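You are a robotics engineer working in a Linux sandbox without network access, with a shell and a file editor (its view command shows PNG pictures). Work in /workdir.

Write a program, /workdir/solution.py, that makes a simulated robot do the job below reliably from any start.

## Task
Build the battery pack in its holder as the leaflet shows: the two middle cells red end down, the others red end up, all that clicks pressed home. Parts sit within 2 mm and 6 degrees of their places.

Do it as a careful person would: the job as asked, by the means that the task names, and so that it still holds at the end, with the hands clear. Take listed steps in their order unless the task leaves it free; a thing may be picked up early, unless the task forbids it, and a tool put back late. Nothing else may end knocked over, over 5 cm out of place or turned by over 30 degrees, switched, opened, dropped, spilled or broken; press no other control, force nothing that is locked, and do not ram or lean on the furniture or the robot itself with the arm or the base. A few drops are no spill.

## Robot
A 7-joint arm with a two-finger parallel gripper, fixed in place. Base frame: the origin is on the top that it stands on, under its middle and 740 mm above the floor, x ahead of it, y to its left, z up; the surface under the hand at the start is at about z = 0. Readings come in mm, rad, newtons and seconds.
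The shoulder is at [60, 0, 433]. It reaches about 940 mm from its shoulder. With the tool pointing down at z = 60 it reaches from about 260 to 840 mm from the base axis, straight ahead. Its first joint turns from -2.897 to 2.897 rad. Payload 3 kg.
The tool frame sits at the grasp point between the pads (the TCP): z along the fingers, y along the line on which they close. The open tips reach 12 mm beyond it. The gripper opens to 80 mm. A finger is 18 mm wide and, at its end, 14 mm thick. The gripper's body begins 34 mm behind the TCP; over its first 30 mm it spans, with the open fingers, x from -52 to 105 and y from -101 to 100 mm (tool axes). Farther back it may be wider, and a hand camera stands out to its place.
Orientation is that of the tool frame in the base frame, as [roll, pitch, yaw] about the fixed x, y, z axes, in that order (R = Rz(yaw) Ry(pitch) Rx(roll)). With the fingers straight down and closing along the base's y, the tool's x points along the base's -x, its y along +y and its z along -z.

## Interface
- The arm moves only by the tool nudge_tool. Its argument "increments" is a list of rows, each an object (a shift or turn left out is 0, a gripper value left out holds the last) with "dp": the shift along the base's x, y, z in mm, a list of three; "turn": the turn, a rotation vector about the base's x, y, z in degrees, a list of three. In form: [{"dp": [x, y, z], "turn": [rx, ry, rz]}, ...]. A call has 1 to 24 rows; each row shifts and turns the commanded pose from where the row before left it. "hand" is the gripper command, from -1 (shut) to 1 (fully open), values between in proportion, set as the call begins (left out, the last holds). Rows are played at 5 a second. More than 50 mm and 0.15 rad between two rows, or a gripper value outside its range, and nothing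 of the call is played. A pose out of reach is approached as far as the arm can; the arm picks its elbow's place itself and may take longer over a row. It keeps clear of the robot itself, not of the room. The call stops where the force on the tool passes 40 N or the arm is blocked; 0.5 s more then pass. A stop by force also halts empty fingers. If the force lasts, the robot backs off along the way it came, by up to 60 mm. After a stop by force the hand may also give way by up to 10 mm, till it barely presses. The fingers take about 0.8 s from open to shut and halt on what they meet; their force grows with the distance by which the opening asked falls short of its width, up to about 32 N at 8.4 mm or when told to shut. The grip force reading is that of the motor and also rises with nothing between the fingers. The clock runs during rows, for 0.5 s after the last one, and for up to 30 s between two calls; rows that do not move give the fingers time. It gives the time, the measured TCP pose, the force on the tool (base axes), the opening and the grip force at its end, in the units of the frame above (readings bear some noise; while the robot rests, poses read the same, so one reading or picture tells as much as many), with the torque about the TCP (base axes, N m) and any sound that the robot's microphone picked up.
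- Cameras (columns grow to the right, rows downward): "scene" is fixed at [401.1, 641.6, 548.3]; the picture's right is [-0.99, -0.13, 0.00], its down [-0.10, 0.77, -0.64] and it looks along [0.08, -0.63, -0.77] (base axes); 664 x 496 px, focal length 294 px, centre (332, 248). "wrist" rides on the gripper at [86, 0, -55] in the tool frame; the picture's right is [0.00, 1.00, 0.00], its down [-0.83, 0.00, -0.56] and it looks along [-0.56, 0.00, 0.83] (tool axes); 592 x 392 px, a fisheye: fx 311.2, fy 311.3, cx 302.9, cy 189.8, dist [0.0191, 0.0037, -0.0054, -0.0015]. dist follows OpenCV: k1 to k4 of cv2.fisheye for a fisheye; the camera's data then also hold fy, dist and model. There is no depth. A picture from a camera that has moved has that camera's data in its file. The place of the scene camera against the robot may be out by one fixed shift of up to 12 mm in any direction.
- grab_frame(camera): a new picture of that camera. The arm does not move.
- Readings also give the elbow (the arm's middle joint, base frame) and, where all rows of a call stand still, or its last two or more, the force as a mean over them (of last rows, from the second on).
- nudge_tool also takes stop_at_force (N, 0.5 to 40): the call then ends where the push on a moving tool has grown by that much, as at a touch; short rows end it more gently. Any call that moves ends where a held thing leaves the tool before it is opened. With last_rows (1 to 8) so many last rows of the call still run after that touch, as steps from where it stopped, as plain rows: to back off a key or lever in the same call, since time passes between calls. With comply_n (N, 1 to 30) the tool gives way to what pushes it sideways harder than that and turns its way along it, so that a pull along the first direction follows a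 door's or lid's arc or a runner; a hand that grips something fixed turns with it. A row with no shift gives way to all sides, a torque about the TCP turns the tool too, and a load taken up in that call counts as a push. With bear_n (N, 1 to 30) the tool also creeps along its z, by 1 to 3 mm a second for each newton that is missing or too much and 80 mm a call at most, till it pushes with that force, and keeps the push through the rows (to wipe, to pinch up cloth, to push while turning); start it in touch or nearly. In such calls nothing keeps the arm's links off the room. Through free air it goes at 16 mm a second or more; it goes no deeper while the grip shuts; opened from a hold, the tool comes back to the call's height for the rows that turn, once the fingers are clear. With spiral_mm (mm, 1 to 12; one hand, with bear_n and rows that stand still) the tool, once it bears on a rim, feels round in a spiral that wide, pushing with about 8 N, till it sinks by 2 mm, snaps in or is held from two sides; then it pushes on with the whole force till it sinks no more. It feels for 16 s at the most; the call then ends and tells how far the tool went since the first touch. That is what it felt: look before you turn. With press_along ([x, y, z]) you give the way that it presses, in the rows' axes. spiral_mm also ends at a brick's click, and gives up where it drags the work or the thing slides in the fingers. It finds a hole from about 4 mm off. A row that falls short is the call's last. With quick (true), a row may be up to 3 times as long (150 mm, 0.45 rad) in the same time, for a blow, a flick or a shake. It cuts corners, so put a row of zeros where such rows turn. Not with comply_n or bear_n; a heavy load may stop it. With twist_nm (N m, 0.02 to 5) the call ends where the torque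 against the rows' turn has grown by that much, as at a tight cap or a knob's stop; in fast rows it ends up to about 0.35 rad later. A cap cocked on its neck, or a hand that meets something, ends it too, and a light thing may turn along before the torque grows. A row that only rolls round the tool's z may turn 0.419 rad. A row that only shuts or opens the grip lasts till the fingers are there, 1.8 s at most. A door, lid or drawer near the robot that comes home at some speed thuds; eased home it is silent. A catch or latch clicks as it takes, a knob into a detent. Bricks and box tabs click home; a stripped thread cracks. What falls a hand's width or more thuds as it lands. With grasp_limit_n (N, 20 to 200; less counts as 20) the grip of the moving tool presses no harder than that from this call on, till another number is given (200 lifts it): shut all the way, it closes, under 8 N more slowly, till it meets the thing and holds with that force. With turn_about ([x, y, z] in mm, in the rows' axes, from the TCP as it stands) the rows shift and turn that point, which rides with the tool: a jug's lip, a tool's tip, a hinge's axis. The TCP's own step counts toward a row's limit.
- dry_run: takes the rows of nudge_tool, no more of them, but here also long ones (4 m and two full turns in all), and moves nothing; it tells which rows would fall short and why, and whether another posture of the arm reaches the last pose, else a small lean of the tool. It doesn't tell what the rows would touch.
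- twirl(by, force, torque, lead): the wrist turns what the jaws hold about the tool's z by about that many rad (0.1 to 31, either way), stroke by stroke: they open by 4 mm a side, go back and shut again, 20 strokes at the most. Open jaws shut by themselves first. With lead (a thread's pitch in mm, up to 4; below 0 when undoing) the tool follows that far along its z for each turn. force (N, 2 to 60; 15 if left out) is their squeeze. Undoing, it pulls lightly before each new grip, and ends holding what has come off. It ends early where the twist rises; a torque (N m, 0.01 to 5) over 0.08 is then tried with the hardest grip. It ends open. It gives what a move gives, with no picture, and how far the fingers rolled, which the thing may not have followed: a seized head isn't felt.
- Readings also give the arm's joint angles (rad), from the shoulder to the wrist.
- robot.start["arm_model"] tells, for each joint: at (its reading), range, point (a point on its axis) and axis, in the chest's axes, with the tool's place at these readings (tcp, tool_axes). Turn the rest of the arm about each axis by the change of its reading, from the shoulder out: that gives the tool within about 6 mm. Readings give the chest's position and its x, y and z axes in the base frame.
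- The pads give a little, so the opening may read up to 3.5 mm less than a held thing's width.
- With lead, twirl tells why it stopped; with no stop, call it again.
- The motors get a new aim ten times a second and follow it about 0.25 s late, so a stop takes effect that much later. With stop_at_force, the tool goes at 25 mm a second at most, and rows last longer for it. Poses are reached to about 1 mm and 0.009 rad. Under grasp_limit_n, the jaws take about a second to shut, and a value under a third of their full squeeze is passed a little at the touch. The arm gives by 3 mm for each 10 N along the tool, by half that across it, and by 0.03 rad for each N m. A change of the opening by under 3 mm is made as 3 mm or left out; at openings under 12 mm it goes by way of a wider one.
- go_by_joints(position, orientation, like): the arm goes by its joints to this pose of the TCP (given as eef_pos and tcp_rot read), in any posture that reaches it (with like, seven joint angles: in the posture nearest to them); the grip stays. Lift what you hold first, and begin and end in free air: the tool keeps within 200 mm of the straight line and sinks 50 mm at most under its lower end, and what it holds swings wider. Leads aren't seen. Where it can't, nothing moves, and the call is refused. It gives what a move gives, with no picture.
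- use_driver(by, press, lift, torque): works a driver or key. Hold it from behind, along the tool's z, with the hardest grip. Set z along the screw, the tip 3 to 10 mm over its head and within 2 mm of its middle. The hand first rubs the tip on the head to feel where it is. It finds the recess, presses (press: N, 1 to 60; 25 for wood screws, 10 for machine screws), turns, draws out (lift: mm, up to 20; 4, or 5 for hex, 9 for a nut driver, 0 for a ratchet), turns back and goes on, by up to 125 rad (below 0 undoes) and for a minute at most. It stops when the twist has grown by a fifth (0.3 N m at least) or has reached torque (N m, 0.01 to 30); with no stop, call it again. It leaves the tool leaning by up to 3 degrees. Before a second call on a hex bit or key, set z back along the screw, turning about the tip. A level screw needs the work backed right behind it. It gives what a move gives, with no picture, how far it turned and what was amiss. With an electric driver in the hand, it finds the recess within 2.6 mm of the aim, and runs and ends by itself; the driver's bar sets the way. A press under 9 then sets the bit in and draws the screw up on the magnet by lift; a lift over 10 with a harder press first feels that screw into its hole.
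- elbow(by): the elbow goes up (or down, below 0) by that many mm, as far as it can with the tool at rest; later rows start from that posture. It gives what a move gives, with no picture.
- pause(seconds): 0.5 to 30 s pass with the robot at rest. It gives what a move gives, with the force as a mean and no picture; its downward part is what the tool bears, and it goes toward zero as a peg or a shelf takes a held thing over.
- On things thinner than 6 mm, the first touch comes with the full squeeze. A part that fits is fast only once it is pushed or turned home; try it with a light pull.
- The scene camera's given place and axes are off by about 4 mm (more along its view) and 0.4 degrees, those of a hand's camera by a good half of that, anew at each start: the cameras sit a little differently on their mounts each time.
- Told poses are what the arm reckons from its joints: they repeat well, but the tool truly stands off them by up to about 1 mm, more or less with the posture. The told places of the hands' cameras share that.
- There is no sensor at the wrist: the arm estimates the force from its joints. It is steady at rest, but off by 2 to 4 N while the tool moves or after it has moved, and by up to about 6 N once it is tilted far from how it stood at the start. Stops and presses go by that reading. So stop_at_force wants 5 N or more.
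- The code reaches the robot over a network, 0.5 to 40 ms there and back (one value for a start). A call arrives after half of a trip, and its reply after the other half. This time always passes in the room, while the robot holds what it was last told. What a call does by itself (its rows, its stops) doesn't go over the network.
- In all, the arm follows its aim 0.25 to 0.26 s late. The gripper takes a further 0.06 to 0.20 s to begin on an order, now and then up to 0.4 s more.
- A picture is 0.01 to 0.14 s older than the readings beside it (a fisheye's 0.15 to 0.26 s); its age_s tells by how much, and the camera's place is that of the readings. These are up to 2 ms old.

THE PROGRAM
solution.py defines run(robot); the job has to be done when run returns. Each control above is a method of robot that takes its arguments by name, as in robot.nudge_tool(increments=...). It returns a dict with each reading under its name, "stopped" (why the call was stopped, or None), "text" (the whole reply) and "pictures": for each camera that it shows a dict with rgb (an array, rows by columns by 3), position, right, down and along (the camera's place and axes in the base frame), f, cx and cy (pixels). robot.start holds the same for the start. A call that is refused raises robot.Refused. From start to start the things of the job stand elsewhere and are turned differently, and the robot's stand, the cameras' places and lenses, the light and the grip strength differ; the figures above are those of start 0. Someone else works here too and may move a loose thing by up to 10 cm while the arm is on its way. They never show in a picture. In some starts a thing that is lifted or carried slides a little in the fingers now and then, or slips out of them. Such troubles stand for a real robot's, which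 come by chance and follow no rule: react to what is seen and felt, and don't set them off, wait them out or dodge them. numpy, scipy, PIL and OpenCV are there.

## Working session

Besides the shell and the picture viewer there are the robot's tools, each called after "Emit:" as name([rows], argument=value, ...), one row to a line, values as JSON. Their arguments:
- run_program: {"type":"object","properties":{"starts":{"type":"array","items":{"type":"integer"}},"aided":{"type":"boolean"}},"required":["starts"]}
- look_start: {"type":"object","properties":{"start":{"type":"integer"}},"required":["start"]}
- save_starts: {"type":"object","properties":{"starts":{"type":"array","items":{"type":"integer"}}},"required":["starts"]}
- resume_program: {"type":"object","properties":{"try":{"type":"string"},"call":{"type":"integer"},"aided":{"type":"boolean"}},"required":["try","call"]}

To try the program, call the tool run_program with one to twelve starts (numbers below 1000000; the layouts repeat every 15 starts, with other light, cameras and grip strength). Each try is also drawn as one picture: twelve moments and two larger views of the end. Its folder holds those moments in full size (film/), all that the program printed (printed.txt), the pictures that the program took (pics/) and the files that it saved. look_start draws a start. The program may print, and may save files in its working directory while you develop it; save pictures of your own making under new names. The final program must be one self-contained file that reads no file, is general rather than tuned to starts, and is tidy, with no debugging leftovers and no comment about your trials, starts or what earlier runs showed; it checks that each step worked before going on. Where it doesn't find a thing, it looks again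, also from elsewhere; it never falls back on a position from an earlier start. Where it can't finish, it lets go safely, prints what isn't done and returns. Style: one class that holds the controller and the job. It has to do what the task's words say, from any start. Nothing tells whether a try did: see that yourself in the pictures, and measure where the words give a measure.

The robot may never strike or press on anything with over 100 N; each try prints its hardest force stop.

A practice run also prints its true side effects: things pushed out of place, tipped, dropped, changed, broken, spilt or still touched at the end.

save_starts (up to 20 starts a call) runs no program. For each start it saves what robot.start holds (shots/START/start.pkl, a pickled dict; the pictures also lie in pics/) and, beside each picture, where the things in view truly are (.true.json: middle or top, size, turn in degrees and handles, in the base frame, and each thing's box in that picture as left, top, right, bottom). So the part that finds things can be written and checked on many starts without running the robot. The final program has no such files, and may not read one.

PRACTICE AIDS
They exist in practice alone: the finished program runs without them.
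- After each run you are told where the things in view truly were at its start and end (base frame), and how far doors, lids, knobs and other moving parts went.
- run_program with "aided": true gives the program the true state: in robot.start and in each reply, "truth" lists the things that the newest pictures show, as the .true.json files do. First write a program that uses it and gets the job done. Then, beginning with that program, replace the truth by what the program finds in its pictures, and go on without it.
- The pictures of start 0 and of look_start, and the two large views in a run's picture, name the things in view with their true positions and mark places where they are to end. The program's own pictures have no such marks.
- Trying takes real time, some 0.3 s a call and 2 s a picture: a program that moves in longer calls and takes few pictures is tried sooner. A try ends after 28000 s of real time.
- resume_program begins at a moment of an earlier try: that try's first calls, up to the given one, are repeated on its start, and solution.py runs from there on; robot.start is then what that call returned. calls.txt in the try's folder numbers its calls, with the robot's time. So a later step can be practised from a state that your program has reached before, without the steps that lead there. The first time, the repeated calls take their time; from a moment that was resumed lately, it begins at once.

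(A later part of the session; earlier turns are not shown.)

```bash
cd /workdir; grep -n "!! \|VALUE\|REFUSED\|40 N\|search@\|survey@" runs/033_start83/log.txt | cut -c1-220 | tail -40; echo; grep -n "!! \|VALUE\|REFUSED\|40 N\|search@\|survey@" runs/033_start84/log.txt | cut -c1-220 | tail -50
```

```text
262:  !! do the sleeve slipped out of the fingers
265:  survey@1134 missing ['sleeve'] [13s]
266:  survey@1162 missing ['sleeve'] [18s]
267:  !! search the sleeve was not found
268:  !! locate the sleeve was not found
269:  !! do the sleeve was not found
270:  survey@1216 missing ['sleeve'] [11s]
272:  survey@1253 missing ['sleeve'] [12s]
273:  survey@1282 missing ['sleeve'] [16s]
274:  !! search the sleeve was not found
275:  !! locate the sleeve was not found
276:  !! do the sleeve was not found
278:  survey@1347 missing ['sleeve'] [11s]
279:  survey@1377 missing ['sleeve'] [16s]
280:  !! search the sleeve was not found
281:  !! locate the sleeve was not found
282:  !! do the sleeve was not found
284:  survey@1439 missing ['sleeve'] [11s]
285:  survey@1468 missing ['sleeve'] [16s]
286:  !! search the sleeve was not found
287:  !! locate the sleeve was not found
288:  !! do the sleeve was not found
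289:  survey@1519 missing ['sleeve'] [12s]
291:  survey@1554 missing ['sleeve'] [11s]
292:  survey@1582 missing ['sleeve'] [15s]
293:  !! search the sleeve was not found
294:  !! locate the sleeve was not found
295:  !! do the sleeve was not found
297:  survey@1638 missing ['sleeve'] [12s]
298:  survey@1667 missing ['sleeve'] [15s]
299:  !! search the sleeve was not found
300:  !! locate the sleeve was not found
301:  !! do the sleeve was not found
303:  survey@1730 missing ['sleeve'] [10s]
304:  survey@1758 missing ['sleeve'] [16s]
305:  !! search the sleeve was not found
306:  !! locate the sleeve was not found
307:  !! do the sleeve was not found
308:  survey@1811 missing ['sleeve'] [11s]
310:  survey@1846 missing ['sleeve'] [10s]

2:  survey@38 missing [] [311s]
13:  !! insert the foot slipped out of the fingers
14:  !! do the foot slipped out of the fingers
16:  search@116 foot c=[ 531.2 -230.9   22.1] up=[ 0. -0.  1.] yaw 135.4 truth d=[ 0.2  0.1 -0.9] yaw 135.0 tilt 0 [24s]
29:  !! pick the lower spacer is no longer where it was
30:  !! do the lower spacer is no longer where it was
52:  !! put_down the cell slipped out of the fingers
53:  !! do the cell slipped out of the fingers
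55:  search@258 cell c=[351.2  57.9   9.7] up=[ 0. -1.  0.] yaw -178.1 truth d=[ 0.2 -0.1  0.7] yaw -178.0 tilt 90 [5s]
86:  !! insert the cell slipped out of the fingers
87:  !! do the cell slipped out of the fingers
89:  search@410 cell c=[456.   40.1  33.2] up=[-0.  0. -1.] yaw 90.0 truth d=[0.  0.1 0.2] yaw 38.0 tilt 180 [8s]
123:  !! pick the cell slipped out of the fingers
124:  !! do the cell slipped out of the fingers
126:  search@534 cell c=[ 694.6 -422.4   32.4] up=[-0. -0.  1.] yaw -90.0 truth d=[-0.4 -0.4 -0.6] yaw -15.0 tilt 0 [19s]
219:  !! insert the fuse slipped out of the fingers
220:  !! do the fuse slipped out of the fingers
222:  search@901 fuse c=[520.8 -43.6   3. ] up=[-1. -0.  0.] yaw -146.9 truth d=[ 0.8  0.4 -0. ] yaw 39.0 tilt 90 [6s]
291:  !! pick the cap slipped out of the fingers
292:  !! do the cap slipped out of the fingers
294:  search@1236 cap c=[ 549.2 -356.2    4.9] up=[ 0. -1. -0.] yaw -85.9 truth d=[-0.8 -0.2 -1.1] yaw 19.0 tilt 180 
299:  !! pick the cap slipped out of the fingers
300:  !! do the cap slipped out of the fingers
302:  search@1261 cap c=[ 550.6 -356.1    5. ] up=[-0. -1. -0.] yaw -141.4 truth d=[ 0.6 -0.1 -1. ] yaw 23.0 tilt 180 
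363:  !! pick the cap slipped out of the fingers
364:  !! do the cap slipped out of the fingers
365:  survey@1515 missing [] [6s]
398:  !! insert the cap would not go in
399:  !! do the cap would not go in
434:  !! pick the fingers missed the cap
435:  !! do the fingers missed the cap
456:  !! pick the fingers missed the cap
457:  !! do the fingers missed the cap
```

```bash
cd /workdir; sed -n 255,478p src/60_builder.py
```

```text
            others = self.scenery(thing)
            near = nearest_views([backdrop(view, others) for view in views], apply(thing.T, thing.shape.middle), 3)
            if quality(thing.shape, thing.T, near, others) < .6 * LEAST.get(thing.name, .4):
                self.forget(thing)
        for name in dict.fromkeys(SEARCH_ORDER):
            self.find(name, views)

    def search(self, thing):
        """Looks for a thing round where it was last, then all over the bench."""
        self.forget(thing)
        thing.sure = False
        if thing.last is not None:
            self.find(thing.name, self.look_twice(thing.last * [1, 1, 0], 330, -28), thing.last)
        for close in False, True:
            if thing.T is None:
                self.survey(close)
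        if thing.T is None:
            raise RuntimeError(f"the {thing.name} was not found")

    def identify(self, thing, views):
        """Fits a thing anew to close views, in each way that it may lie; tells whether they bear it out."""
        shape, others, rests = thing.shape, self.scenery(thing), None if thing.sure else RESTS[thing.name]
        results = refine(shape, [thing.T], [backdrop(view, others) for view in views], others, self.rng, rests, True)
        if not results or results[0][0] < LEAST.get(thing.name, .4):
            return False
        T, mark = results[0][1], MARKS.get(thing.name)
        if mark:
            twin = T @ nudged(np.eye(4), np.r_[0, 0, 0, np.pi * mark.axis], shape.middle)
            T = max(T, twin, key=lambda P: contrast(mark, P, views))
        thing.T = self.levelled(thing, T, views)
        return True

    def locate(self, thing):
        """Measures a loose thing's pose from close by, from two sides and from that of its mark."""
        mark = MARKS.get(thing.name)
        for _ in range(3):
            if thing.T is not None:
                middle, on_edge = apply(thing.T, thing.shape.middle), thing.name in ONE_SIDED and abs(thing.T[2, 2]) < .5
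                views = self.look_twice(middle, side=thing.T[:3, 2] if on_edge else None)
                while self.identify(thing, views):
                    side = thing.T[:3, :3] @ mark.axis if mark else -Z
                    if side[2] < -.7 or len(views) > 4 or any(facing(mark, thing.T, view) > .4 for view in views):
                        thing.sure = not mark
                        return
                    views.append(self.look_at(middle, 185, side=side))
            self.search(thing)
        raise RuntimeError(f"the {thing.name} could not be made out")

    def levelled(self, thing, T, views):
        """A pose fitted anew as lying flat, if it nearly does."""
        shape, flat = thing.shape, level(thing.shape, T)
        if angle(flat, T) > 3.5:
            return T
        above = bottom(shape, flat) - self.bench
        prior, spread = (shifted(flat, -Z * above), .08) if above < 2.5 else (flat, 2)
        return fit(shape, flat, views, self.scenery(thing), prior, [3, 3, spread, .1, .1, 5], (3, 2))

    # ------------------------------------------------------------ planning

    def hand_room(self, poses, widths, gaps, points):
        """How near fingers that close on these widths, and the padded hand, come to the bench or the points."""
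        room = np.zeros(len(poses))
        for width, gap in {*zip(widths, gaps)}:
            hand, these = hand_shape(round(width) + 3, min(round(width + 2 * gap), 80), 4), (widths == width) & (gaps == gap)
            room[these] = np.minimum(clearance(hand, poses[these], points, 6.), 2 * (bottom(hand, poses[these]) - self.bench))
        return room

    def usable(self, thing, G, widths, merit, ignore=(), judge=None):
        """Those of the best pinches that the hand can take where the thing lies: (row, gap, worth), best first."""
        points, own = self.obstacles(thing.T[:3, 3], thing, *ignore), apply(thing.T, thing.shape.skin)
        merit = merit + self.failures * .2 * np.sin(G[:, :3, :3].reshape(-1, 9) @ self.rng.normal(0, 2, 9))
        order = np.argsort(-merit)
        order = order[bottom(hand_shape(0, 0, 4), thing.T @ G[order]) > self.bench + 1]
        for chunk in np.array_split(order, len(order) // 400 + 1):
            poses = thing.T @ G[chunk]
            q, good = self.reach(poses)
            chunk, poses, q = chunk[good], poses[good], q[good]
            good = self.reach(poses @ pose(p=-Z * BACK))[1]
            good[good] = self.hand_room(poses[good], widths[chunk[good]], np.full(good.sum(), 4), own) > .8
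            rows, poses, q = (np.repeat(a[good], 2, 0) for a in (chunk, poses, q))
            gaps = np.resize([6., 2.5], len(rows))
            room = self.hand_room(poses, widths[rows], gaps, points)
            for back in BACK / 2, BACK:
                good = room > .7
                room[good] = np.minimum(room[good], self.hand_room(poses[good] @ pose(p=-Z * back), widths[rows[good]],
                                                                  gaps[good], points))
            limit = np.minimum(q - self.arm.low, self.arm.high - q).min(1, initial=.3) - np.maximum(abs(q[:, 4]) - 1.2, 0) / 2
            worth = merit[rows] + .25 * np.log(np.maximum(room, .01)) + gaps / 20 + limit - abs(q - self.q).sum(1) / 30
            worth[room <= .7] = -np.inf
            if judge and np.isfinite(worth).any():
                worth[np.isfinite(worth)] += judge(rows[np.isfinite(worth)])
            best = [(rows[k], gaps[k], worth[k]) for k in np.argsort(-worth) if np.isfinite(worth[k])]
            if best:
                return best
        return []

    def plan_insertion(self, thing, task, ignore=()):
        """A grasp with which the thing can go straight to its seat, if there is one."""
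        G, widths, _, merit = pinches(thing.name, thing.T, self.bench)
        seats = np.array([self.holder.T @ task.seat @ pose(turn(Z, yaw)) for yaw in task.yaws])
        tilts = np.degrees(np.arccos(np.clip(-G[:, :3, 2] @ task.seat[2, :3], -1, 1)))
        keep = (tilts < task.tilt + 1) & (G[:, :3, :3] @ SIGHT @ task.seat[2, :3] < -.5)
        if task.tilt < 45:
            keep &= norm(G[:, :2] @ [0, 0, 8, 1], axis=1) < (26 if thing.name == "board" else 4)
        G, widths, merit, chosen = G[keep], widths[keep], (merit - tilts / 40)[keep], {}
        points = self.obstacles(seats[0, :3, 3], thing, *ignore)

        def judge(rows):
            unique, back = np.unique(rows, return_inverse=True)
            poses = (seats @ G[unique, None]).reshape(-1, 4, 4)
            poses[:, 2, 3] += task.early
            q, good = self.reach(poses)
            good[good] = self.reach(shifted(poses[good], Z * (task.entry + 25)))[1]
            room = np.zeros(len(poses))
            room[good] = self.hand_room(poses[good], widths[unique].repeat(len(seats))[good], np.full(good.sum(), 3.5), points)
            worth = np.where(room > .9, .25 * np.log(np.clip(room, .01, 3)) - abs(q[:, 6] - .5) / 20, -np.inf)
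            worth = worth.reshape(len(unique), -1)
            chosen.update(zip(unique, worth.argmax(1)))
            return worth.max(1)[back]

        for row, gap, _ in self.usable(thing, G, widths, merit, ignore, judge)[:1]:
            return SimpleNamespace(G=G[row], width=widths[row], gap=gap, place=seats[chosen[row]], square=True)

    def handlings(self, thing, upward, turning, ignore=(), ways=pinches):
        """Usable grasps, each with the way that the thing then lies when it is put down at the origin.

        They leave it lying as it does or, with turning, turn it a quarter towards upward (+1 or -1)."""
        G, widths, swings, merit = (np.repeat(a, 2, 0) for a in ways(thing.name, thing.T, self.bench))
        tilts = -swings % 90 - np.resize([0, 90], len(G))
        tools = np.array([pose(tool_turn(0, tilt)) for tilt in np.arange(-90, 90, 7.5)])[np.int32(tilts / 7.5 + 12)]
        lying = tools @ inv(G)
        tools[:, :3, 3] = -(lying @ np.r_[thing.shape.middle, 1])[:, :3] * [1, 1, 0]
        tools[:, 2, 3] = self.bench - bottom(thing.shape, lying)
        stable = (abs(lying[:, 2, :3] @ np.array([R[2] for R in RESTS[thing.name]]).T) > .99).any(1)
        drop = np.maximum(self.bench + 1.1 - bottom(hand_shape(0, 0, 4), tools), 0)
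        good = (stable | is_round(thing.shape)) & (abs(tilts) < 55) & (drop < (.1 if is_round(thing.shape) else 6))
        gain = np.round(lying[:, 2, 2] - np.round(thing.T[2, 2])) * upward * (thing.name != "fuse")
        rows = np.flatnonzero(good & (gain > 0 if turning else (gain == 0) & (lying[:, 2, :3] @ thing.T[2, :3] > .6)))
        merit, plans = merit - abs(tilts) / 150 - drop / 10, {}
        for row, gap, _ in self.usable(thing, G[rows], widths[rows], merit[rows], ignore):
            k = rows[row]
            plans.setdefault((tilts[k], widths[k]), SimpleNamespace(
                G=G[k], width=widths[k], gap=gap, place=tools[k] @ inv(G[k]), drop=drop[k], square=ways is pinches))
        return list(plans.values())

    def plan_shift(self, thing, task=None, keep_off=(), ignore=(), ways=pinches):
        """A grasp and a free place to put the thing down, if possible one from which it is nearer to its step."""
        for turning in True, False:
            fallback = None
            for plan in self.handlings(thing, task.seat[2, 2] if task else 0, turning, ignore, ways)[:6]:
                for place in self.free_places(thing, plan, keep_off):
                    found = SimpleNamespace(**{**vars(plan), "place": shifted(place, Z * plan.drop)})
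                    fallback = fallback or found
                    if not task or all(self.helps(thing, task, nudged(place, [0, 0, -.3, 0, 0, error], place[:3, 3]))
                                       for error in (-.12, .12)):
                        return found
            if fallback:
                return fallback

    def helps(self, thing, task, T):
        """Whether a thing that lay in this pose could go in, or be turned further for its step."""
        here, thing.T = thing.T, T
        plan = self.plan_insertion(thing, task) or self.handlings(thing, task.seat[2, 2], True)
        thing.T = here
        return bool(plan)

    def free_places(self, thing, plan, keep_off):
        """A few poses in which a plan can leave a thing on the bench, turned in different ways."""
        spots = apply(self.holder.T, grid(np.arange(-400, 401, 16), np.arange(-160, 201, 16), [0])) * [1, 1, 0]
        spots = spots[abs(norm(spots, axis=1) - 550) < 190]
        points = self.obstacles(self.holder.T[:3, 3], thing, reach=2000)
        size = norm(apply(plan.place, thing.shape.skin)[:, :2], axis=1).max()
        free = cKDTree(points[points[:, 2] < 120, :2]).query(spots[:, :2])[0] - size
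        cost = -np.minimum(free, 80) + norm(spots - thing.T[:3, 3], axis=1) / 25 + abs(norm(spots, axis=1) - 540) / 12
        cost += self.rng.uniform(0, 8, len(spots))
        for other in keep_off:
            cost += np.maximum(170 - norm(spots - other.T[:3, 3], axis=1), 0)
        cost[free < 12], places = np.inf, []
        while len(places) < 8 and np.isfinite(cost.min()):
            spot = spots[cost.argmin()]
            cost[norm(spots - spot, axis=1) < 30] = np.inf
            yaws = np.degrees(np.arctan2(spot[1], spot[0] - 60)) + np.array([90, -90, 50, -50, 130, -130, 0, 180])
            yaws += self.rng.uniform(-10, 10)
            poses = np.array([pose(turn(Z, yaw), spot) @ plan.place for yaw in yaws])
            tools, near, ones = poses @ plan.G, points[norm(points - spot, axis=1) < 330], np.ones(len(yaws))
            q, good = self.reach(shifted(tools, Z * 30))
            good &= self.reach(tools)[1] & (self.hand_room(shifted(tools, Z * 9), plan.width * ones, 6 * ones, near + Z * 9) > 4)
            order = np.argsort(np.arange(len(yaws)) // 2 + abs(q[:, 6] - self.q[6]) / 10)
            places += list(poses[order][good[order]])
        return places[:8]

    def in_the_way(self, thing, plan):
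        """The loose things that leave the hand no room for a plan."""
        poses, both = np.array([thing.T, plan.place]) @ plan.G, np.ones(2)
        return [other for other in self.movable(thing)
                if self.hand_room(poses, plan.width * both, plan.gap * both, apply(other.T, other.shape.skin)).min() < 1]

    # ------------------------------------------------------------ handling

    def pick(self, thing, plan):
        """Takes a thing up with a planned grasp, after a last look at it."""
        self.grip(max(plan.width + 2 * plan.gap, 14))
        self.travel(thing.T @ plan.G @ pose(p=-Z * BACK))
        view, others = self.look(), self.scenery(thing)
        T = fit(thing.shape, thing.T, [view], others, thing.T, [1.5, 1.5, .2, .1, .1, 2], (5, 3, 2))
        if quality(thing.shape, T, [backdrop(view, others)], others) < .7 * LEAST.get(thing.name, .4):
            raise RuntimeError(f"the {thing.name} is no longer where it was")
        thing.T, grasp = T, T @ plan.G
        free = (self.slide(grasp @ pose(p=-Z * 30), 80) and self.slide(grasp @ pose(p=-Z * 5), 25, stop_at_force=7)
                and self.slide(grasp, 8, stop_at_force=6))
        if not free and norm(grasp[:3, 3] - self.tcp[:3, 3]) > 2.5:
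            self.back_off()
            raise RuntimeError(f"the fingers met something on the way to the {thing.name}")
        if free and apply(T, thing.shape.skin)[:, 2].max() < self.bench + 6:   # so thin that the tips must touch the bench
            self.slide(shifted(grasp, -Z * 4), 4, stop_at_force=5)
        if not self.pinch(thing, plan):
            self.grip(plan.width + 2 * plan.gap)
            self.back_off()
            raise RuntimeError(f"the fingers missed the {thing.name}")
        thing.in_hand, thing.width, thing.origin, self.held = inv(self.tcp) @ T, self.opening, T, thing
        thing.in_hand[1, 3] = inv(plan.G)[1, 3]
        self.slide(shifted(self.aim, Z * 25), 50)

    def pinch(self, thing, plan):
```

```bash
cd /workdir; sed -n 250,264p runs/033_start83/log.txt | cut -c1-260; echo ......; sed -n 284,480p runs/033_start84/log.txt | cut -c1-200
```

```text
  search@1059 sleeve c=[ 524.6 -476.8   28. ] up=[-0. -1.  0.] yaw -43.3 truth d=[ 0.6  0.2 -0. ] yaw 137.0 tilt 90 [5s]
  locate@1059 sleeve c=[ 524.1 -477.    28.5] up=[-0. -1. -0.] yaw -43.0 truth d=[0.1 0.  0.5] yaw 137.0 tilt 90 [37s]
  plan_insertion@1082 w 56 gap 6 tcp(part) [-0.   0.  71.7] tilt 0 cam -0 -> [ 428. -279.   21.] up [-0. -0.  1.] 
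  plan_insertion@1082 w 56 gap 6 tcp(part) [-0.   0.  71.7] tilt 0 cam -0 -> [ 428. -279.   21.] up [-0. -0.  1.] 
  plan_shift@1082 w 74 gap 6 tcp(part) [ -0.  -25.2  55.9] tilt 38 cam +38 -> [ 439. -494.    0.] up [0. 0. 1.] 
  pick@1082 w 74.1 off [-0.3 -0.1  0.7] [-0.1 -0.2  0.1] 
    check_hold@1099 sup 0.92 [0.3 0.2 0.2] [-0.3  0.4  0.4] true [ 0.6 -0.1 -0.3]
  locate@1103 sleeve c=[ 439.3 -492.9   36.5] up=[ 0. -0.  1.] yaw 130.6 truth d=[-0.7  1.1 -0.5] yaw 131.0 tilt 0 [13s]
  plan_insertion@1115 w 56 gap 6 tcp(part) [-0.   0.  71.7] tilt 0 cam -0 -> [ 428. -279.   21.] up [-0. -0.  1.] 
  pick@1115 w 55.4 off [-0.4  0.   0.5] [ 0.  -0.1  0. ] 
      1127 go_by_joints {} [ 442.3 -487.7  230.3] F [-0.1 -0.4  0.4] w 0.8 the held thing left the tool; the comman heard: thud
  !! insert the sleeve slipped out of the fingers
  !! do the sleeve slipped out of the fingers
      1128 nudge_tool {} [ 441.5 -488.1  230.3] F [-0.2 -1.3  0. ] w 0.0  heard: thud, thud
=== do 15 sleeve call 1128 t 1683
......
      1214 nudge_tool {} [ 527.5 -251.2  128.3] F [-3.3  0.5  9. ] w 19.8  heard: snap
    push@1214 [ 0.3 -0.4 -0.4] F [-3.3  0.5  9. ] clicked True
=== do 17 cap call 1216 t 1730
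  locate@1216 cap c=[ 532.6 -371.4    5.5] up=[-0. -0.  1.] yaw 179.9 truth d=[-0.4 -0.4 -0.5] yaw -111.0 tilt 0 
  plan_insertion@1225 w 16 gap 6 tcp(part) [ 0. -0. 16.] tilt 0 cam -0 -> [ 527. -251.  117.] up [-0. -0.  1.] 
      1233 nudge_tool {'hand': np.float64(-0.6799999999999999)} [ 533.  -371.6   15.9] F [ 0.1 -0.2 -1.5] w 9.6 stopped in row 3: the held thing left th 
      1235 nudge_tool {} [ 533.3 -371.6   30.5] F [-1.1  0.1 -2.3] w 17.4 stopped in row 2: the held thing left th 
  !! pick the cap slipped out of the fingers
  !! do the cap slipped out of the fingers
=== do 17 cap call 1236 t 1760
  search@1236 cap c=[ 549.2 -356.2    4.9] up=[ 0. -1. -0.] yaw -85.9 truth d=[-0.8 -0.2 -1.1] yaw 19.0 tilt 180 
  locate@1236 cap c=[ 549.7 -356.3    5.5] up=[ 0. -0.  1.] yaw 94.0 truth d=[-0.3 -0.3 -0.5] yaw 19.0 tilt 180 [5s]
  plan_insertion@1248 w 16 gap 6 tcp(part) [-0. -0. 16.] tilt 0 cam +0 -> [ 527. -251.  117.] up [-0.  0.  1.] 
      1258 nudge_tool {'hand': np.float64(-0.6799999999999999)} [ 548.8 -355.5   15.8] F [-1.1  0.2 -1.1] w 13.0 stopped in row 3: the held thing left th 
      1260 nudge_tool {} [ 549.  -355.5   35. ] F [-0.7  0.6 -2.1] w 13.0 stopped in row 3: the held thing left th 
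  !! pick the cap slipped out of the fingers
  !! do the cap slipped out of the fingers
=== do 17 cap call 1261 t 1801
  search@1261 cap c=[ 550.6 -356.1    5. ] up=[-0. -1. -0.] yaw -141.4 truth d=[ 0.6 -0.1 -1. ] yaw 23.0 tilt 180 
  locate@1261 cap c=[ 550.2 -356.5    5.5] up=[ 0. -0.  1.] yaw 38.6 truth d=[ 0.2 -0.5 -0.5] yaw 23.0 tilt 180 [5s]
  plan_insertion@1273 w 16 gap 6 tcp(part) [-0. -0. 16.] tilt 0 cam +0 -> [ 527. -251.  117.] up [-0.  0.  1.] 
      1282 nudge_tool {'hand': np.float64(-0.6799999999999999)} [ 550.1 -355.8   16. ] F [-0.6 -0.6 -0.6] w 13.0 stopped in row 3: the held thing left th 
  pick@1273 w 13.9 off [ 0.2  0.  -0. ] [0.  0.1 0. ] 
    check_hold@1289 sup 0.70 [-0.2  1.2 -0.4] [-0.3  8.2  0.2] true [-0.  -0.8  0.5]
    line_up@1289 base [-0.4 -0.3 -0.6]
    check_hold@1292 sup 0.65 [0. 0. 0.] [ 0.1 -0.1 -0. ] true [ 0.4 -0.9  0.5]
    line_up@1292 base [-0.6 -0.1 -0.8]
    sink@1295 False [ 0.7 -0.1  3.3] F [ 2.6 -1.3  4.2]
    check_hold@1301 sup 0.84 [-0.5 -0.7 -2.1] [ 0.2  4.9 -0. ] true [ 0.8 -0.7 -0. ]
    line_up@1301 base [-0.2 -0.2 -0.9]
    check_hold@1304 sup 0.77 [-0. -0. -0.] [ 0.  0. -0.] true [ 1.3 -0.  -0. ]
    line_up@1304 base [-0.3 -0.1 -0.6]
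    sink@1307 False [0.2 4.2 5.2] F [-1.9  5.3  8.8]
    check_hold@1312 sup 0.84 [-1.2 -0.5 -1.2] [-0.1  0.1  0.1] true [ 2.3  0.4 -0.7]
    line_up@1312 base [ 0.3 -0.4 -0.8]
    check_hold@1315 sup 0.84 [-0.  0.  0.] [ 0.  0. -0.] true [ 2.1  0.4 -0.4]
    line_up@1315 base [ 0.5 -0.4 -0.5]
    sink@1318 True [ 6.1 -6.6  2.5] F [-7.8  2.4  9.2]
  locate@1327 cap c=[ 524.7 -240.2  124.5] up=[0.7  0.25 0.67] yaw 129.3 truth d=[-0.3 -1.2  0.5] yaw -167.0 tilt 157 
    inspect@1333 [ 9.1 -6.3  2.3] [ 48.4 -21.5 -81.6]  d=[-0.3 -1.2  0.5] yaw -167.0 tilt 157
  locate@1333 cap c=[ 524.7 -240.7  122.9] up=[ 1.  0. -0.] yaw 53.8 truth d=[-0.3 -1.7 -1.1] yaw -167.0 tilt 157 
  plan_insertion@1339 w 16 gap 6 tcp(part) [ 0. -0. 16.] tilt 0 cam -0 -> [ 527. -251.  117.] up [-0. -0.  1.] 
  plan_insertion@1339 w 16 gap 6 tcp(part) [-0. -0. 16.] tilt 0 cam -0 -> [ 527. -251.  117.] up [-0.  0.  1.] 
  plan_shift@1339 w 16 gap 6 tcp(part) [ 9.9 -0.  16.5] tilt 60 cam +60 -> [527. -70.   0.] up [-0. -0.  1.] [7s]
  pick@1339 w 14.6 off [ 0.1  0.  -0.3] [ 0.   0.1 -0. ] 
    check_hold@1356 sup 0.37 [-0.2  0.2 -0.2] [-0.  0.  0.] true [ 5.2  0.4 -1.2]
  locate@1360 cap c=[528.8 -68.1   5.5] up=[-0. -0.  1.] yaw -132.7 truth d=[-0.2 -0.1 -0.5] yaw -145.0 tilt 180 
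  plan_insertion@1369 w 16 gap 6 tcp(part) [ 0.  0. 16.] tilt 0 cam -0 -> [ 527. -251.  117.] up [ 0. -0.  1.] 
  pick@1369 w 13.9 off [-0.2 -0.  -0.2] [-0.  -0.  -0.2] 
    check_hold@1383 sup 0.71 [-0.3  1.2 -0.4] [-0.3  7.   0.1] true [ 1.5 -1.1 -0.3]
    line_up@1383 base [-0.5 -0.3 -0.6]
    check_hold@1386 sup 0.68 [ 0. -0.  0.] [ 0.1 -0.1 -0.1] true [ 1.1 -1.3  0.5]
    line_up@1386 base [-0.6 -0.1 -0.7]
    sink@1389 True [-0.9  1.9  1.5] F [-2.9  1.5  6.8]
    inspect@1397 [0.  2.6 4.3] [-0.6  0.4 -0. ]  d=[-0.2  0.1 -0.5] yaw 60.0 tilt 180
  locate@1397 cap c=[ 524.9 -252.8  127.1] up=[0. 0. 1.] yaw -15.1 truth d=[-0.1  0.2  0.1] yaw 60.0 tilt 180 
  plan_insertion@1403 w 16 gap 6 tcp(part) [-0. -0. 14.] tilt 0 cam -0 -> [ 527. -251.  117.] up [-0.  0.  1.] 
  pick@1403 w 15.2 off [-0.1  0.1  0.2] [ 0.3 -0.   0. ] 
    check_hold@1416 sup 0.78 [-1.1  0.5 -0.2] [-0.1  7.9  0.1] true [ 0.9 -0.   0.7]
    line_up@1416 base [-0.6  0.4 -0.4]
    check_hold@1419 sup 0.75 [-0.1 -0.1 -0. ] [-0.   0.1  0. ] true [ 1.2 -0.4  0.9]
    line_up@1419 base [-0.9  0.3 -0.7]
    sink@1422 True [-2.   1.2  2.9] F [ 0.6 -5.3  5.7]
    inspect@1431 [-1.5  1.9  4. ] [-1.8 -1.3  0. ]  d=[ 0.5  0.5 -0.7] yaw -26.0 tilt 180
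    push@1449 [-0.5 -0.6  4.1] F [-0.7 -1.1 31.4] clicked False
    inspect@1457 [ 1.   0.7 -0.1] [-0.7 -0.2 -0. ]  d=[ 0.3 -0.3 -0.8] yaw -27.0 tilt 180
  locate@1457 cap c=[ 525.3 -253.3  126.4] up=[-0.  0.  1.] yaw -105.1 truth d=[ 0.3 -0.3 -0.6] yaw -27.0 tilt 180 
  plan_insertion@1463 w 16 gap 6 tcp(part) [ 0.  0. 14.] tilt 0 cam -0 -> [ 527. -251.  117.] up [-0. -0.  1.] 
  pick@1463 w 14.9 off [-0.1 -0.   0.3] [-0.2 -0.1 -0.2] 
    check_hold@1477 sup 0.90 [-1.9  0.1  0.8] [-0.1  4.8  0. ] true [ 3.3 -0.1 -1.2]
    line_up@1477 base [ 0.3  0.4 -0.6]
    check_hold@1480 sup 0.83 [-0.  -0.1  0. ] [-0.1  0.   0. ] true [ 3.1  0.7 -1.6]
    line_up@1480 base [ 0.3  0.3 -0.7]
    sink@1483 True [ 4.8 -2.2 -0.5] F [-1.8  3.2  4.6]
  locate@1491 cap c=[ 522.2 -242.6  125.9] up=[0.28 0.14 0.95] yaw 15.9 truth d=[-0.8 -0.6  1.9] yaw -174.0 tilt 155 
    inspect@1497 [ 9.2 -2.9  3.6] [-14.9 -13.9 -87. ]  d=[-0.8 -0.6  1.9] yaw -174.0 tilt 155
  locate@1497 cap c=[ 522.4 -242.1  124.9] up=[-0.04  0.25  0.97] yaw -80.6 truth d=[-0.6 -0.1  0.9] yaw -174.0 tilt 155 
  plan_insertion@1503 w 16 gap 6 tcp(part) [ 0.  -0.  17.5] tilt 15 cam -15 -> [ 527. -251.  117.] up [-0.  0.  1.] 
      1514 nudge_tool {} [ 516.3 -243.4  148.8] F [-0.6 -0.3 -1.2] w 10.5 stopped in row 2: the held thing left th 
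  !! pick the cap slipped out of the fingers
  !! do the cap slipped out of the fingers
  survey@1515 missing [] [6s]
=== do 17 cap call 1544 t 2260
  locate@1544 cap c=[ 524.6 -241.   124.2] up=[ 0.48 -0.04  0.88] yaw -86.7 truth d=[-0.4 -1.   0.2] yaw -159.0 tilt 156 
  plan_insertion@1550 w 16 gap 6 tcp(part) [ 0. -0. 16.] tilt 29 cam +29 -> [ 527. -251.  117.] up [-0. -0.  1.] 
  pick@1550 w 15.2 off [ 0.3  0.  -0.4] [0.1 0.2 0.2] 
    check_hold@1565 sup 0.93 [-2.2  0.1  0.3] [-0.2  4.8  0.1] true [ 2.7 -0.4 -0.6]
    line_up@1565 base [-0.6  0.  -0.4]
    check_hold@1568 sup 0.85 [-0.1 -0.   0. ] [-0.1  0.1  0. ] true [ 2.3 -0.3 -0.9]
    line_up@1568 base [-0.6  0.  -0.8]
    sink@1571 True [-3.2 -2.4  3.1] F [-2.5 -3.9  6. ]
    inspect@1579 [-1.  -2.4  3.6] [ 0.2  1.  -0. ]  d=[ 0.1 -0.1 -1.1] yaw 66.0 tilt 180
    push@1598 [-1.  -0.7  4.2] F [-2.9  0.9 33.5] clicked False
    inspect@1606 [0.7 0.2 0.1] [ 1.1  1.3 -0. ]  d=[ 0.5 -0.8 -1. ] yaw 67.0 tilt 180
  locate@1606 cap c=[ 528.6 -249.2  126. ] up=[-0.  0.  1.] yaw 134.8 truth d=[ 0.6 -0.2 -1. ] yaw 67.0 tilt 180 
    push@1631 [-0.8  0.1  4.2] F [-1.8  0.  32.5] clicked False
    inspect@1639 [1.2 0.7 0. ] [ 0.3  1.8 -0. ]  d=[ 0.2 -0.9 -1. ] yaw 67.0 tilt 180
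  plan_insertion@1639 w 16 gap 6 tcp(part) [-0.  0. 14.] tilt 2 cam +1 -> [ 527. -251.  117.] up [ 0. -0.  1.] 
  pick@1639 w 15.2 off [ 0.4 -0.  -0.3] [-0.1  0.1 -0.1] 
    check_hold@1652 sup 0.90 [-2.   0.3 -0. ] [-0.3  4.5  0.1] true [ 2.3 -0.6 -0.1]
    line_up@1652 base [ 0.4 -0.1 -0.4]
    check_hold@1655 sup 0.85 [-0.1 -0.1  0. ] [-0.1  0.1  0. ] true [ 2.1  0.6 -0.8]
    line_up@1655 base [ 0.3  0.3 -0.7]
    sink@1658 False [-1.1 -2.2  4.1] F [-7.7  0.3  8.6]
    check_hold@1664 sup 0.91 [-1.2 -0.1 -0.7] [-0.   0.4  0. ] true [ 3.3  0.3 -2.3]
    line_up@1664 base [-0.3 -0.4 -0.6]
    check_hold@1667 sup 0.87 [-0.  -0.1  0.1] [-0.   0.3 -0. ] true [ 3.6 -0.3 -1.7]
    line_up@1667 base [-0.6 -0.3 -0.9]
    sink@1670 False [-7.4 -1.6  5.1] F [-6.2  1.   6.8]
    check_hold@1676 sup 0.90 [-0.2 -0.  -0.1] [ 0.1  0.1 -0. ] true [ 4.1  0.5 -1.8]
    line_up@1676 base [-0.4 -0.4 -0.5]
    check_hold@1679 sup 0.84 [-0.  0.  0.] [-0.1  0.2  0. ] true [ 4.4  0.1 -1.7]
    line_up@1679 base [-0.7 -0.4 -0.7]
    sink@1682 False [-4.8 -0.1  4.6] F [-7.3  1.8  7.2]
  !! insert the cap would not go in
  !! do the cap would not go in
    check_hold@1686 sup 0.90 [-0.  -0.1  0. ] [ 0. -0. -0.] true [ 3.7  0.1 -1.7]
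=== do 17 cap call 1691 t 2503
  locate@1691 cap c=[ 526.5 -252.1  126.5] up=[0. 0. 1.] yaw 44.8 truth d=[-0.5 -0.1 -0.5] yaw 62.0 tilt 180 
  plan_insertion@1697 w 16 gap 6 tcp(part) [-0.  0. 14.] tilt 0 cam -0 -> [ 527. -251.  117.] up [ 0. -0.  1.] 
  pick@1697 w 15.2 off [-0.3  0.   0.3] [ 0.2 -0.1 -0.1] 
    check_hold@1710 sup 0.92 [-1.9  0.1  1. ] [-0.1  4.8  0.1] true [ 3.   0.2 -1.5]
    line_up@1710 base [-0.4 -0.3 -0.4]
    check_hold@1713 sup 0.84 [-0.1 -0.  -0. ] [-0.1  0.1  0. ] true [ 3.   0.5 -1.6]
    line_up@1713 base [-0.1 -0.3 -0.8]
    sink@1716 True [-1.1  0.7  2.1] F [-3.4  3.8  5.9]
    inspect@1724 [1.7 0.  4.3] [-0.9  1.9 -0. ]  d=[ 0.4 -0.9 -0.4] yaw 29.0 tilt 180
  locate@1724 cap c=[ 525.4 -250.   126.7] up=[ 0. -0.  1.] yaw 14.9 truth d=[ 0.4 -1.  -0.3] yaw 29.0 tilt 180 
  plan_insertion@1730 w 16 gap 6 tcp(part) [-0.  0. 14.] tilt 0 cam -0 -> [ 527. -251.  117.] up [ 0. -0.  1.] 
  pick@1730 w 15.2 off [0.  0.  0.4] [ 0.1 -0.2  0.1] 
    check_hold@1743 sup 0.91 [-2.1  0.1  0.8] [-0.2  5.8  0.1] true [ 3.1 -0.1 -0.6]
    line_up@1743 base [-0.6 -0.2 -0.5]
    check_hold@1746 sup 0.85 [-0.1 -0.1  0. ] [-0.1 -0.   0. ] true [ 2.9 -0.4 -0.7]
    line_up@1746 base [-0.6 -0.4 -0.7]
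    sink@1749 True [ 8.1 -3.  -0.4] F [0.5 1.  4.1]
  locate@1757 cap c=[ 522.2 -241.2  123.4] up=[0.38 0.06 0.92] yaw -75.6 truth d=[ 0.2 -0.2 -0.6] yaw 25.0 tilt 157 
    inspect@1763 [10.1 -3.8  1.2] [-10.1  22.9 -88.6]  d=[ 0.2 -0.2 -0.6] yaw 25.0 tilt 157
  locate@1763 cap c=[ 522.7 -240.9  123.2] up=[0.35 0.09 0.93] yaw -75.8 truth d=[ 0.7  0.1 -0.8] yaw 25.0 tilt 157 
  plan_insertion@1769 w 16 gap 6 tcp(part) [ 1.4  0.8 17.5] tilt 14 cam -13 -> [ 527. -251.  117.] up [-0.  0.  1.] 
  pick@1769 w 13.6 off [-0.3  0.   0. ] [0.1 0.1 0.2] 
    check_hold@1784 sup 0.68 [-3.5  0.3  1.6] [ -0.1 -14.9  -0.1] true [ 3.8  0.3 -2.6]
    line_up@1784 base [-0.1  0.2 -0.3]
    check_hold@1787 sup 0.84 [-0.1 -0.5  0. ] [ 0.  -0.1  0. ] true [ 3.9  0.4 -2.5]
    line_up@1787 base [-0.5  0.5 -0.5]
    sink@1789 True [-0.1 -0.3  1.7] F [-0.8  0.6 -1.8]
  locate@1797 cap c=[ 521.9 -239.3  120.4] up=[-0.2  -0.09  0.97] yaw 164.8 truth d=[ 0.9 -0.3 -3.6] yaw 25.0 tilt 90 
    inspect@1803 [11.7 -4.9 -1.8] [-14.1  -2.2 -89.2]  d=[ 0.9 -0.3 -3.6] yaw 25.0 tilt 90
  locate@1803 cap c=[ 522.2 -239.4  120.5] up=[-0.32  0.01  0.95] yaw 165.4 truth d=[ 1.2 -0.4 -3.5] yaw 25.0 tilt 90 
  plan_insertion@1809 w 16 gap 6 tcp(part) [-1.8  0.  19. ] tilt 11 cam -11 -> [ 527. -251.  117.] up [-0. -0.  1.] 
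      1817 nudge_tool {'hand': np.float64(-0.6799999999999999)} [ 520.6 -239.8  134.4] F [-1.4  0.4 -1.5] w 13.0 stopped in row 2: the held thing left th 
  !! pick the fingers missed the cap
  !! do the fingers missed the cap
=== do 17 cap call 1821 t 2696
  locate@1821 cap c=[ 522.2 -241.7  118. ] up=[ 0. -0.  1.] yaw 166.3 truth d=[-0.8 -1.7 -6. ] yaw -10.0 tilt 90 
  plan_insertion@1827 w 16 gap 6 tcp(part) [-0.   0.  17.5] tilt 0 cam -0 -> [ 527. -251.  117.] up [ 0. -0.  1.] 
      1836 nudge_tool {'hand': np.float64(-0.6799999999999999)} [ 521.7 -240.7  129.8] F [-1.4 -0.4 -1.5] w 10.8 stopped in row 3: the held thing left th 
  pick@1827 w 10.8 off [ 0.1  0.  -0.5] [ 0.   0.2 -0.1] 
    check_hold@1844 sup 0.48 [-0.3 -0.  -6.6] [ 0. -1.  0.] true [0.6 0.2 1.1]
    line_up@1844 base [-0.6  0.3 -0.3]
    check_hold@1847 sup 0.52 [-0.  -0.1 -0. ] [ 0. -0. -0.] true [1.1 0.5 0.4]
    line_up@1847 base [-0.4  0.4 -0.7]
    sink@1850 False [-1.9  6.4  7.4] F [ 4.4 -0.7  5.7]
    check_hold@1856 sup 0.75 [-0.4  0.2 -0.2] [ 0.  -0.1 -0. ] true [ 3.3  0.3 -1.1]
    line_up@1856 base [-0.2  0.1 -0.4]
    check_hold@1859 sup 0.77 [-0.1  0.1 -0.1] [ 0.  -7.2 -0. ] true [ 3.1  0.8 -0.5]
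    line_up@1859 base [-0.2  0.6 -0.6]
    sink@1862 True [4.7 2.1 3.2] F [0.  1.  5.5]
  locate@1870 cap c=[ 513.4 -239.8  122.9] up=[0. 0. 1.] yaw -75.1 truth d=[0.4 0.2 0.9] yaw -99.0 tilt 180 
    inspect@1876 [17.4  1.5  0.6] [  0.1   0.  -90.1]  d=[0.4 0.2 0.9] yaw -99.0 tilt 180
  locate@1876 cap c=[ 513.6 -239.8  121.6] up=[-0.  0.  1.] yaw -75.2 truth d=[ 0.6  0.2 -0.4] yaw -99.0 tilt 180 
  plan_insertion@1882 w 16 gap 6 tcp(part) [ 0. -0. 19.] tilt 0 cam -0 -> [ 527. -251.  117.] up [-0.  0.  1.] 
      1890 nudge_tool {'hand': np.float64(-0.6799999999999999)} [ 514.4 -240.5  134.8] F [-0.9 -0.4 -0.4] w 13.0 stopped in row 3: the held thing left th 
  !! pick the fingers missed the cap
  !! do the fingers missed the cap
Traceback (most recent call last):
  File "solution.py", line 1720, in run
    globals()['b']=b; exec(CFG.get('code','b.build()'),globals())
                      ~~~~^^^^^^^^^^^^^^^^^^^^^^^^^^^^^^^^^^^^^^^
  File "<string>", line 1, in <module>
  File "solution.py", line 1613, in build
    self.persist(self.do, left[0])
    ~~~~~~~~~~~~^^^^^^^^^^^^^^^^^^
  File "solution.py", line 1598, in persist
    self.survey()
    ~~~~~~~~~~~^^
  File "solution.py", line 1678, in f
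    try: r=old(b,*a,**k)
           ~~~^^^^^^^^^^
  File "solution.py", line 1101, in survey
    views = [self.look_at(spot, 330 if close else 400, tilt=-28) for spot in spots]
             ~~~~~~~~~~~~^^^^^^^^^^^^^^^^^^^^^^^^^^^^^^^^^^^^^^^
  File "solution.py", line 1014, in look_at
    return self.look()
           ~~~~~~~~~^^
  File "solution.py", line 990, in look
    picture = self.robot.grab_frame(camera="wrist")["pictures"]["wrist"]
              ~~~~~~~~~~~~~~~~~~~~~^^^^^^^^^^^^^^^^
```

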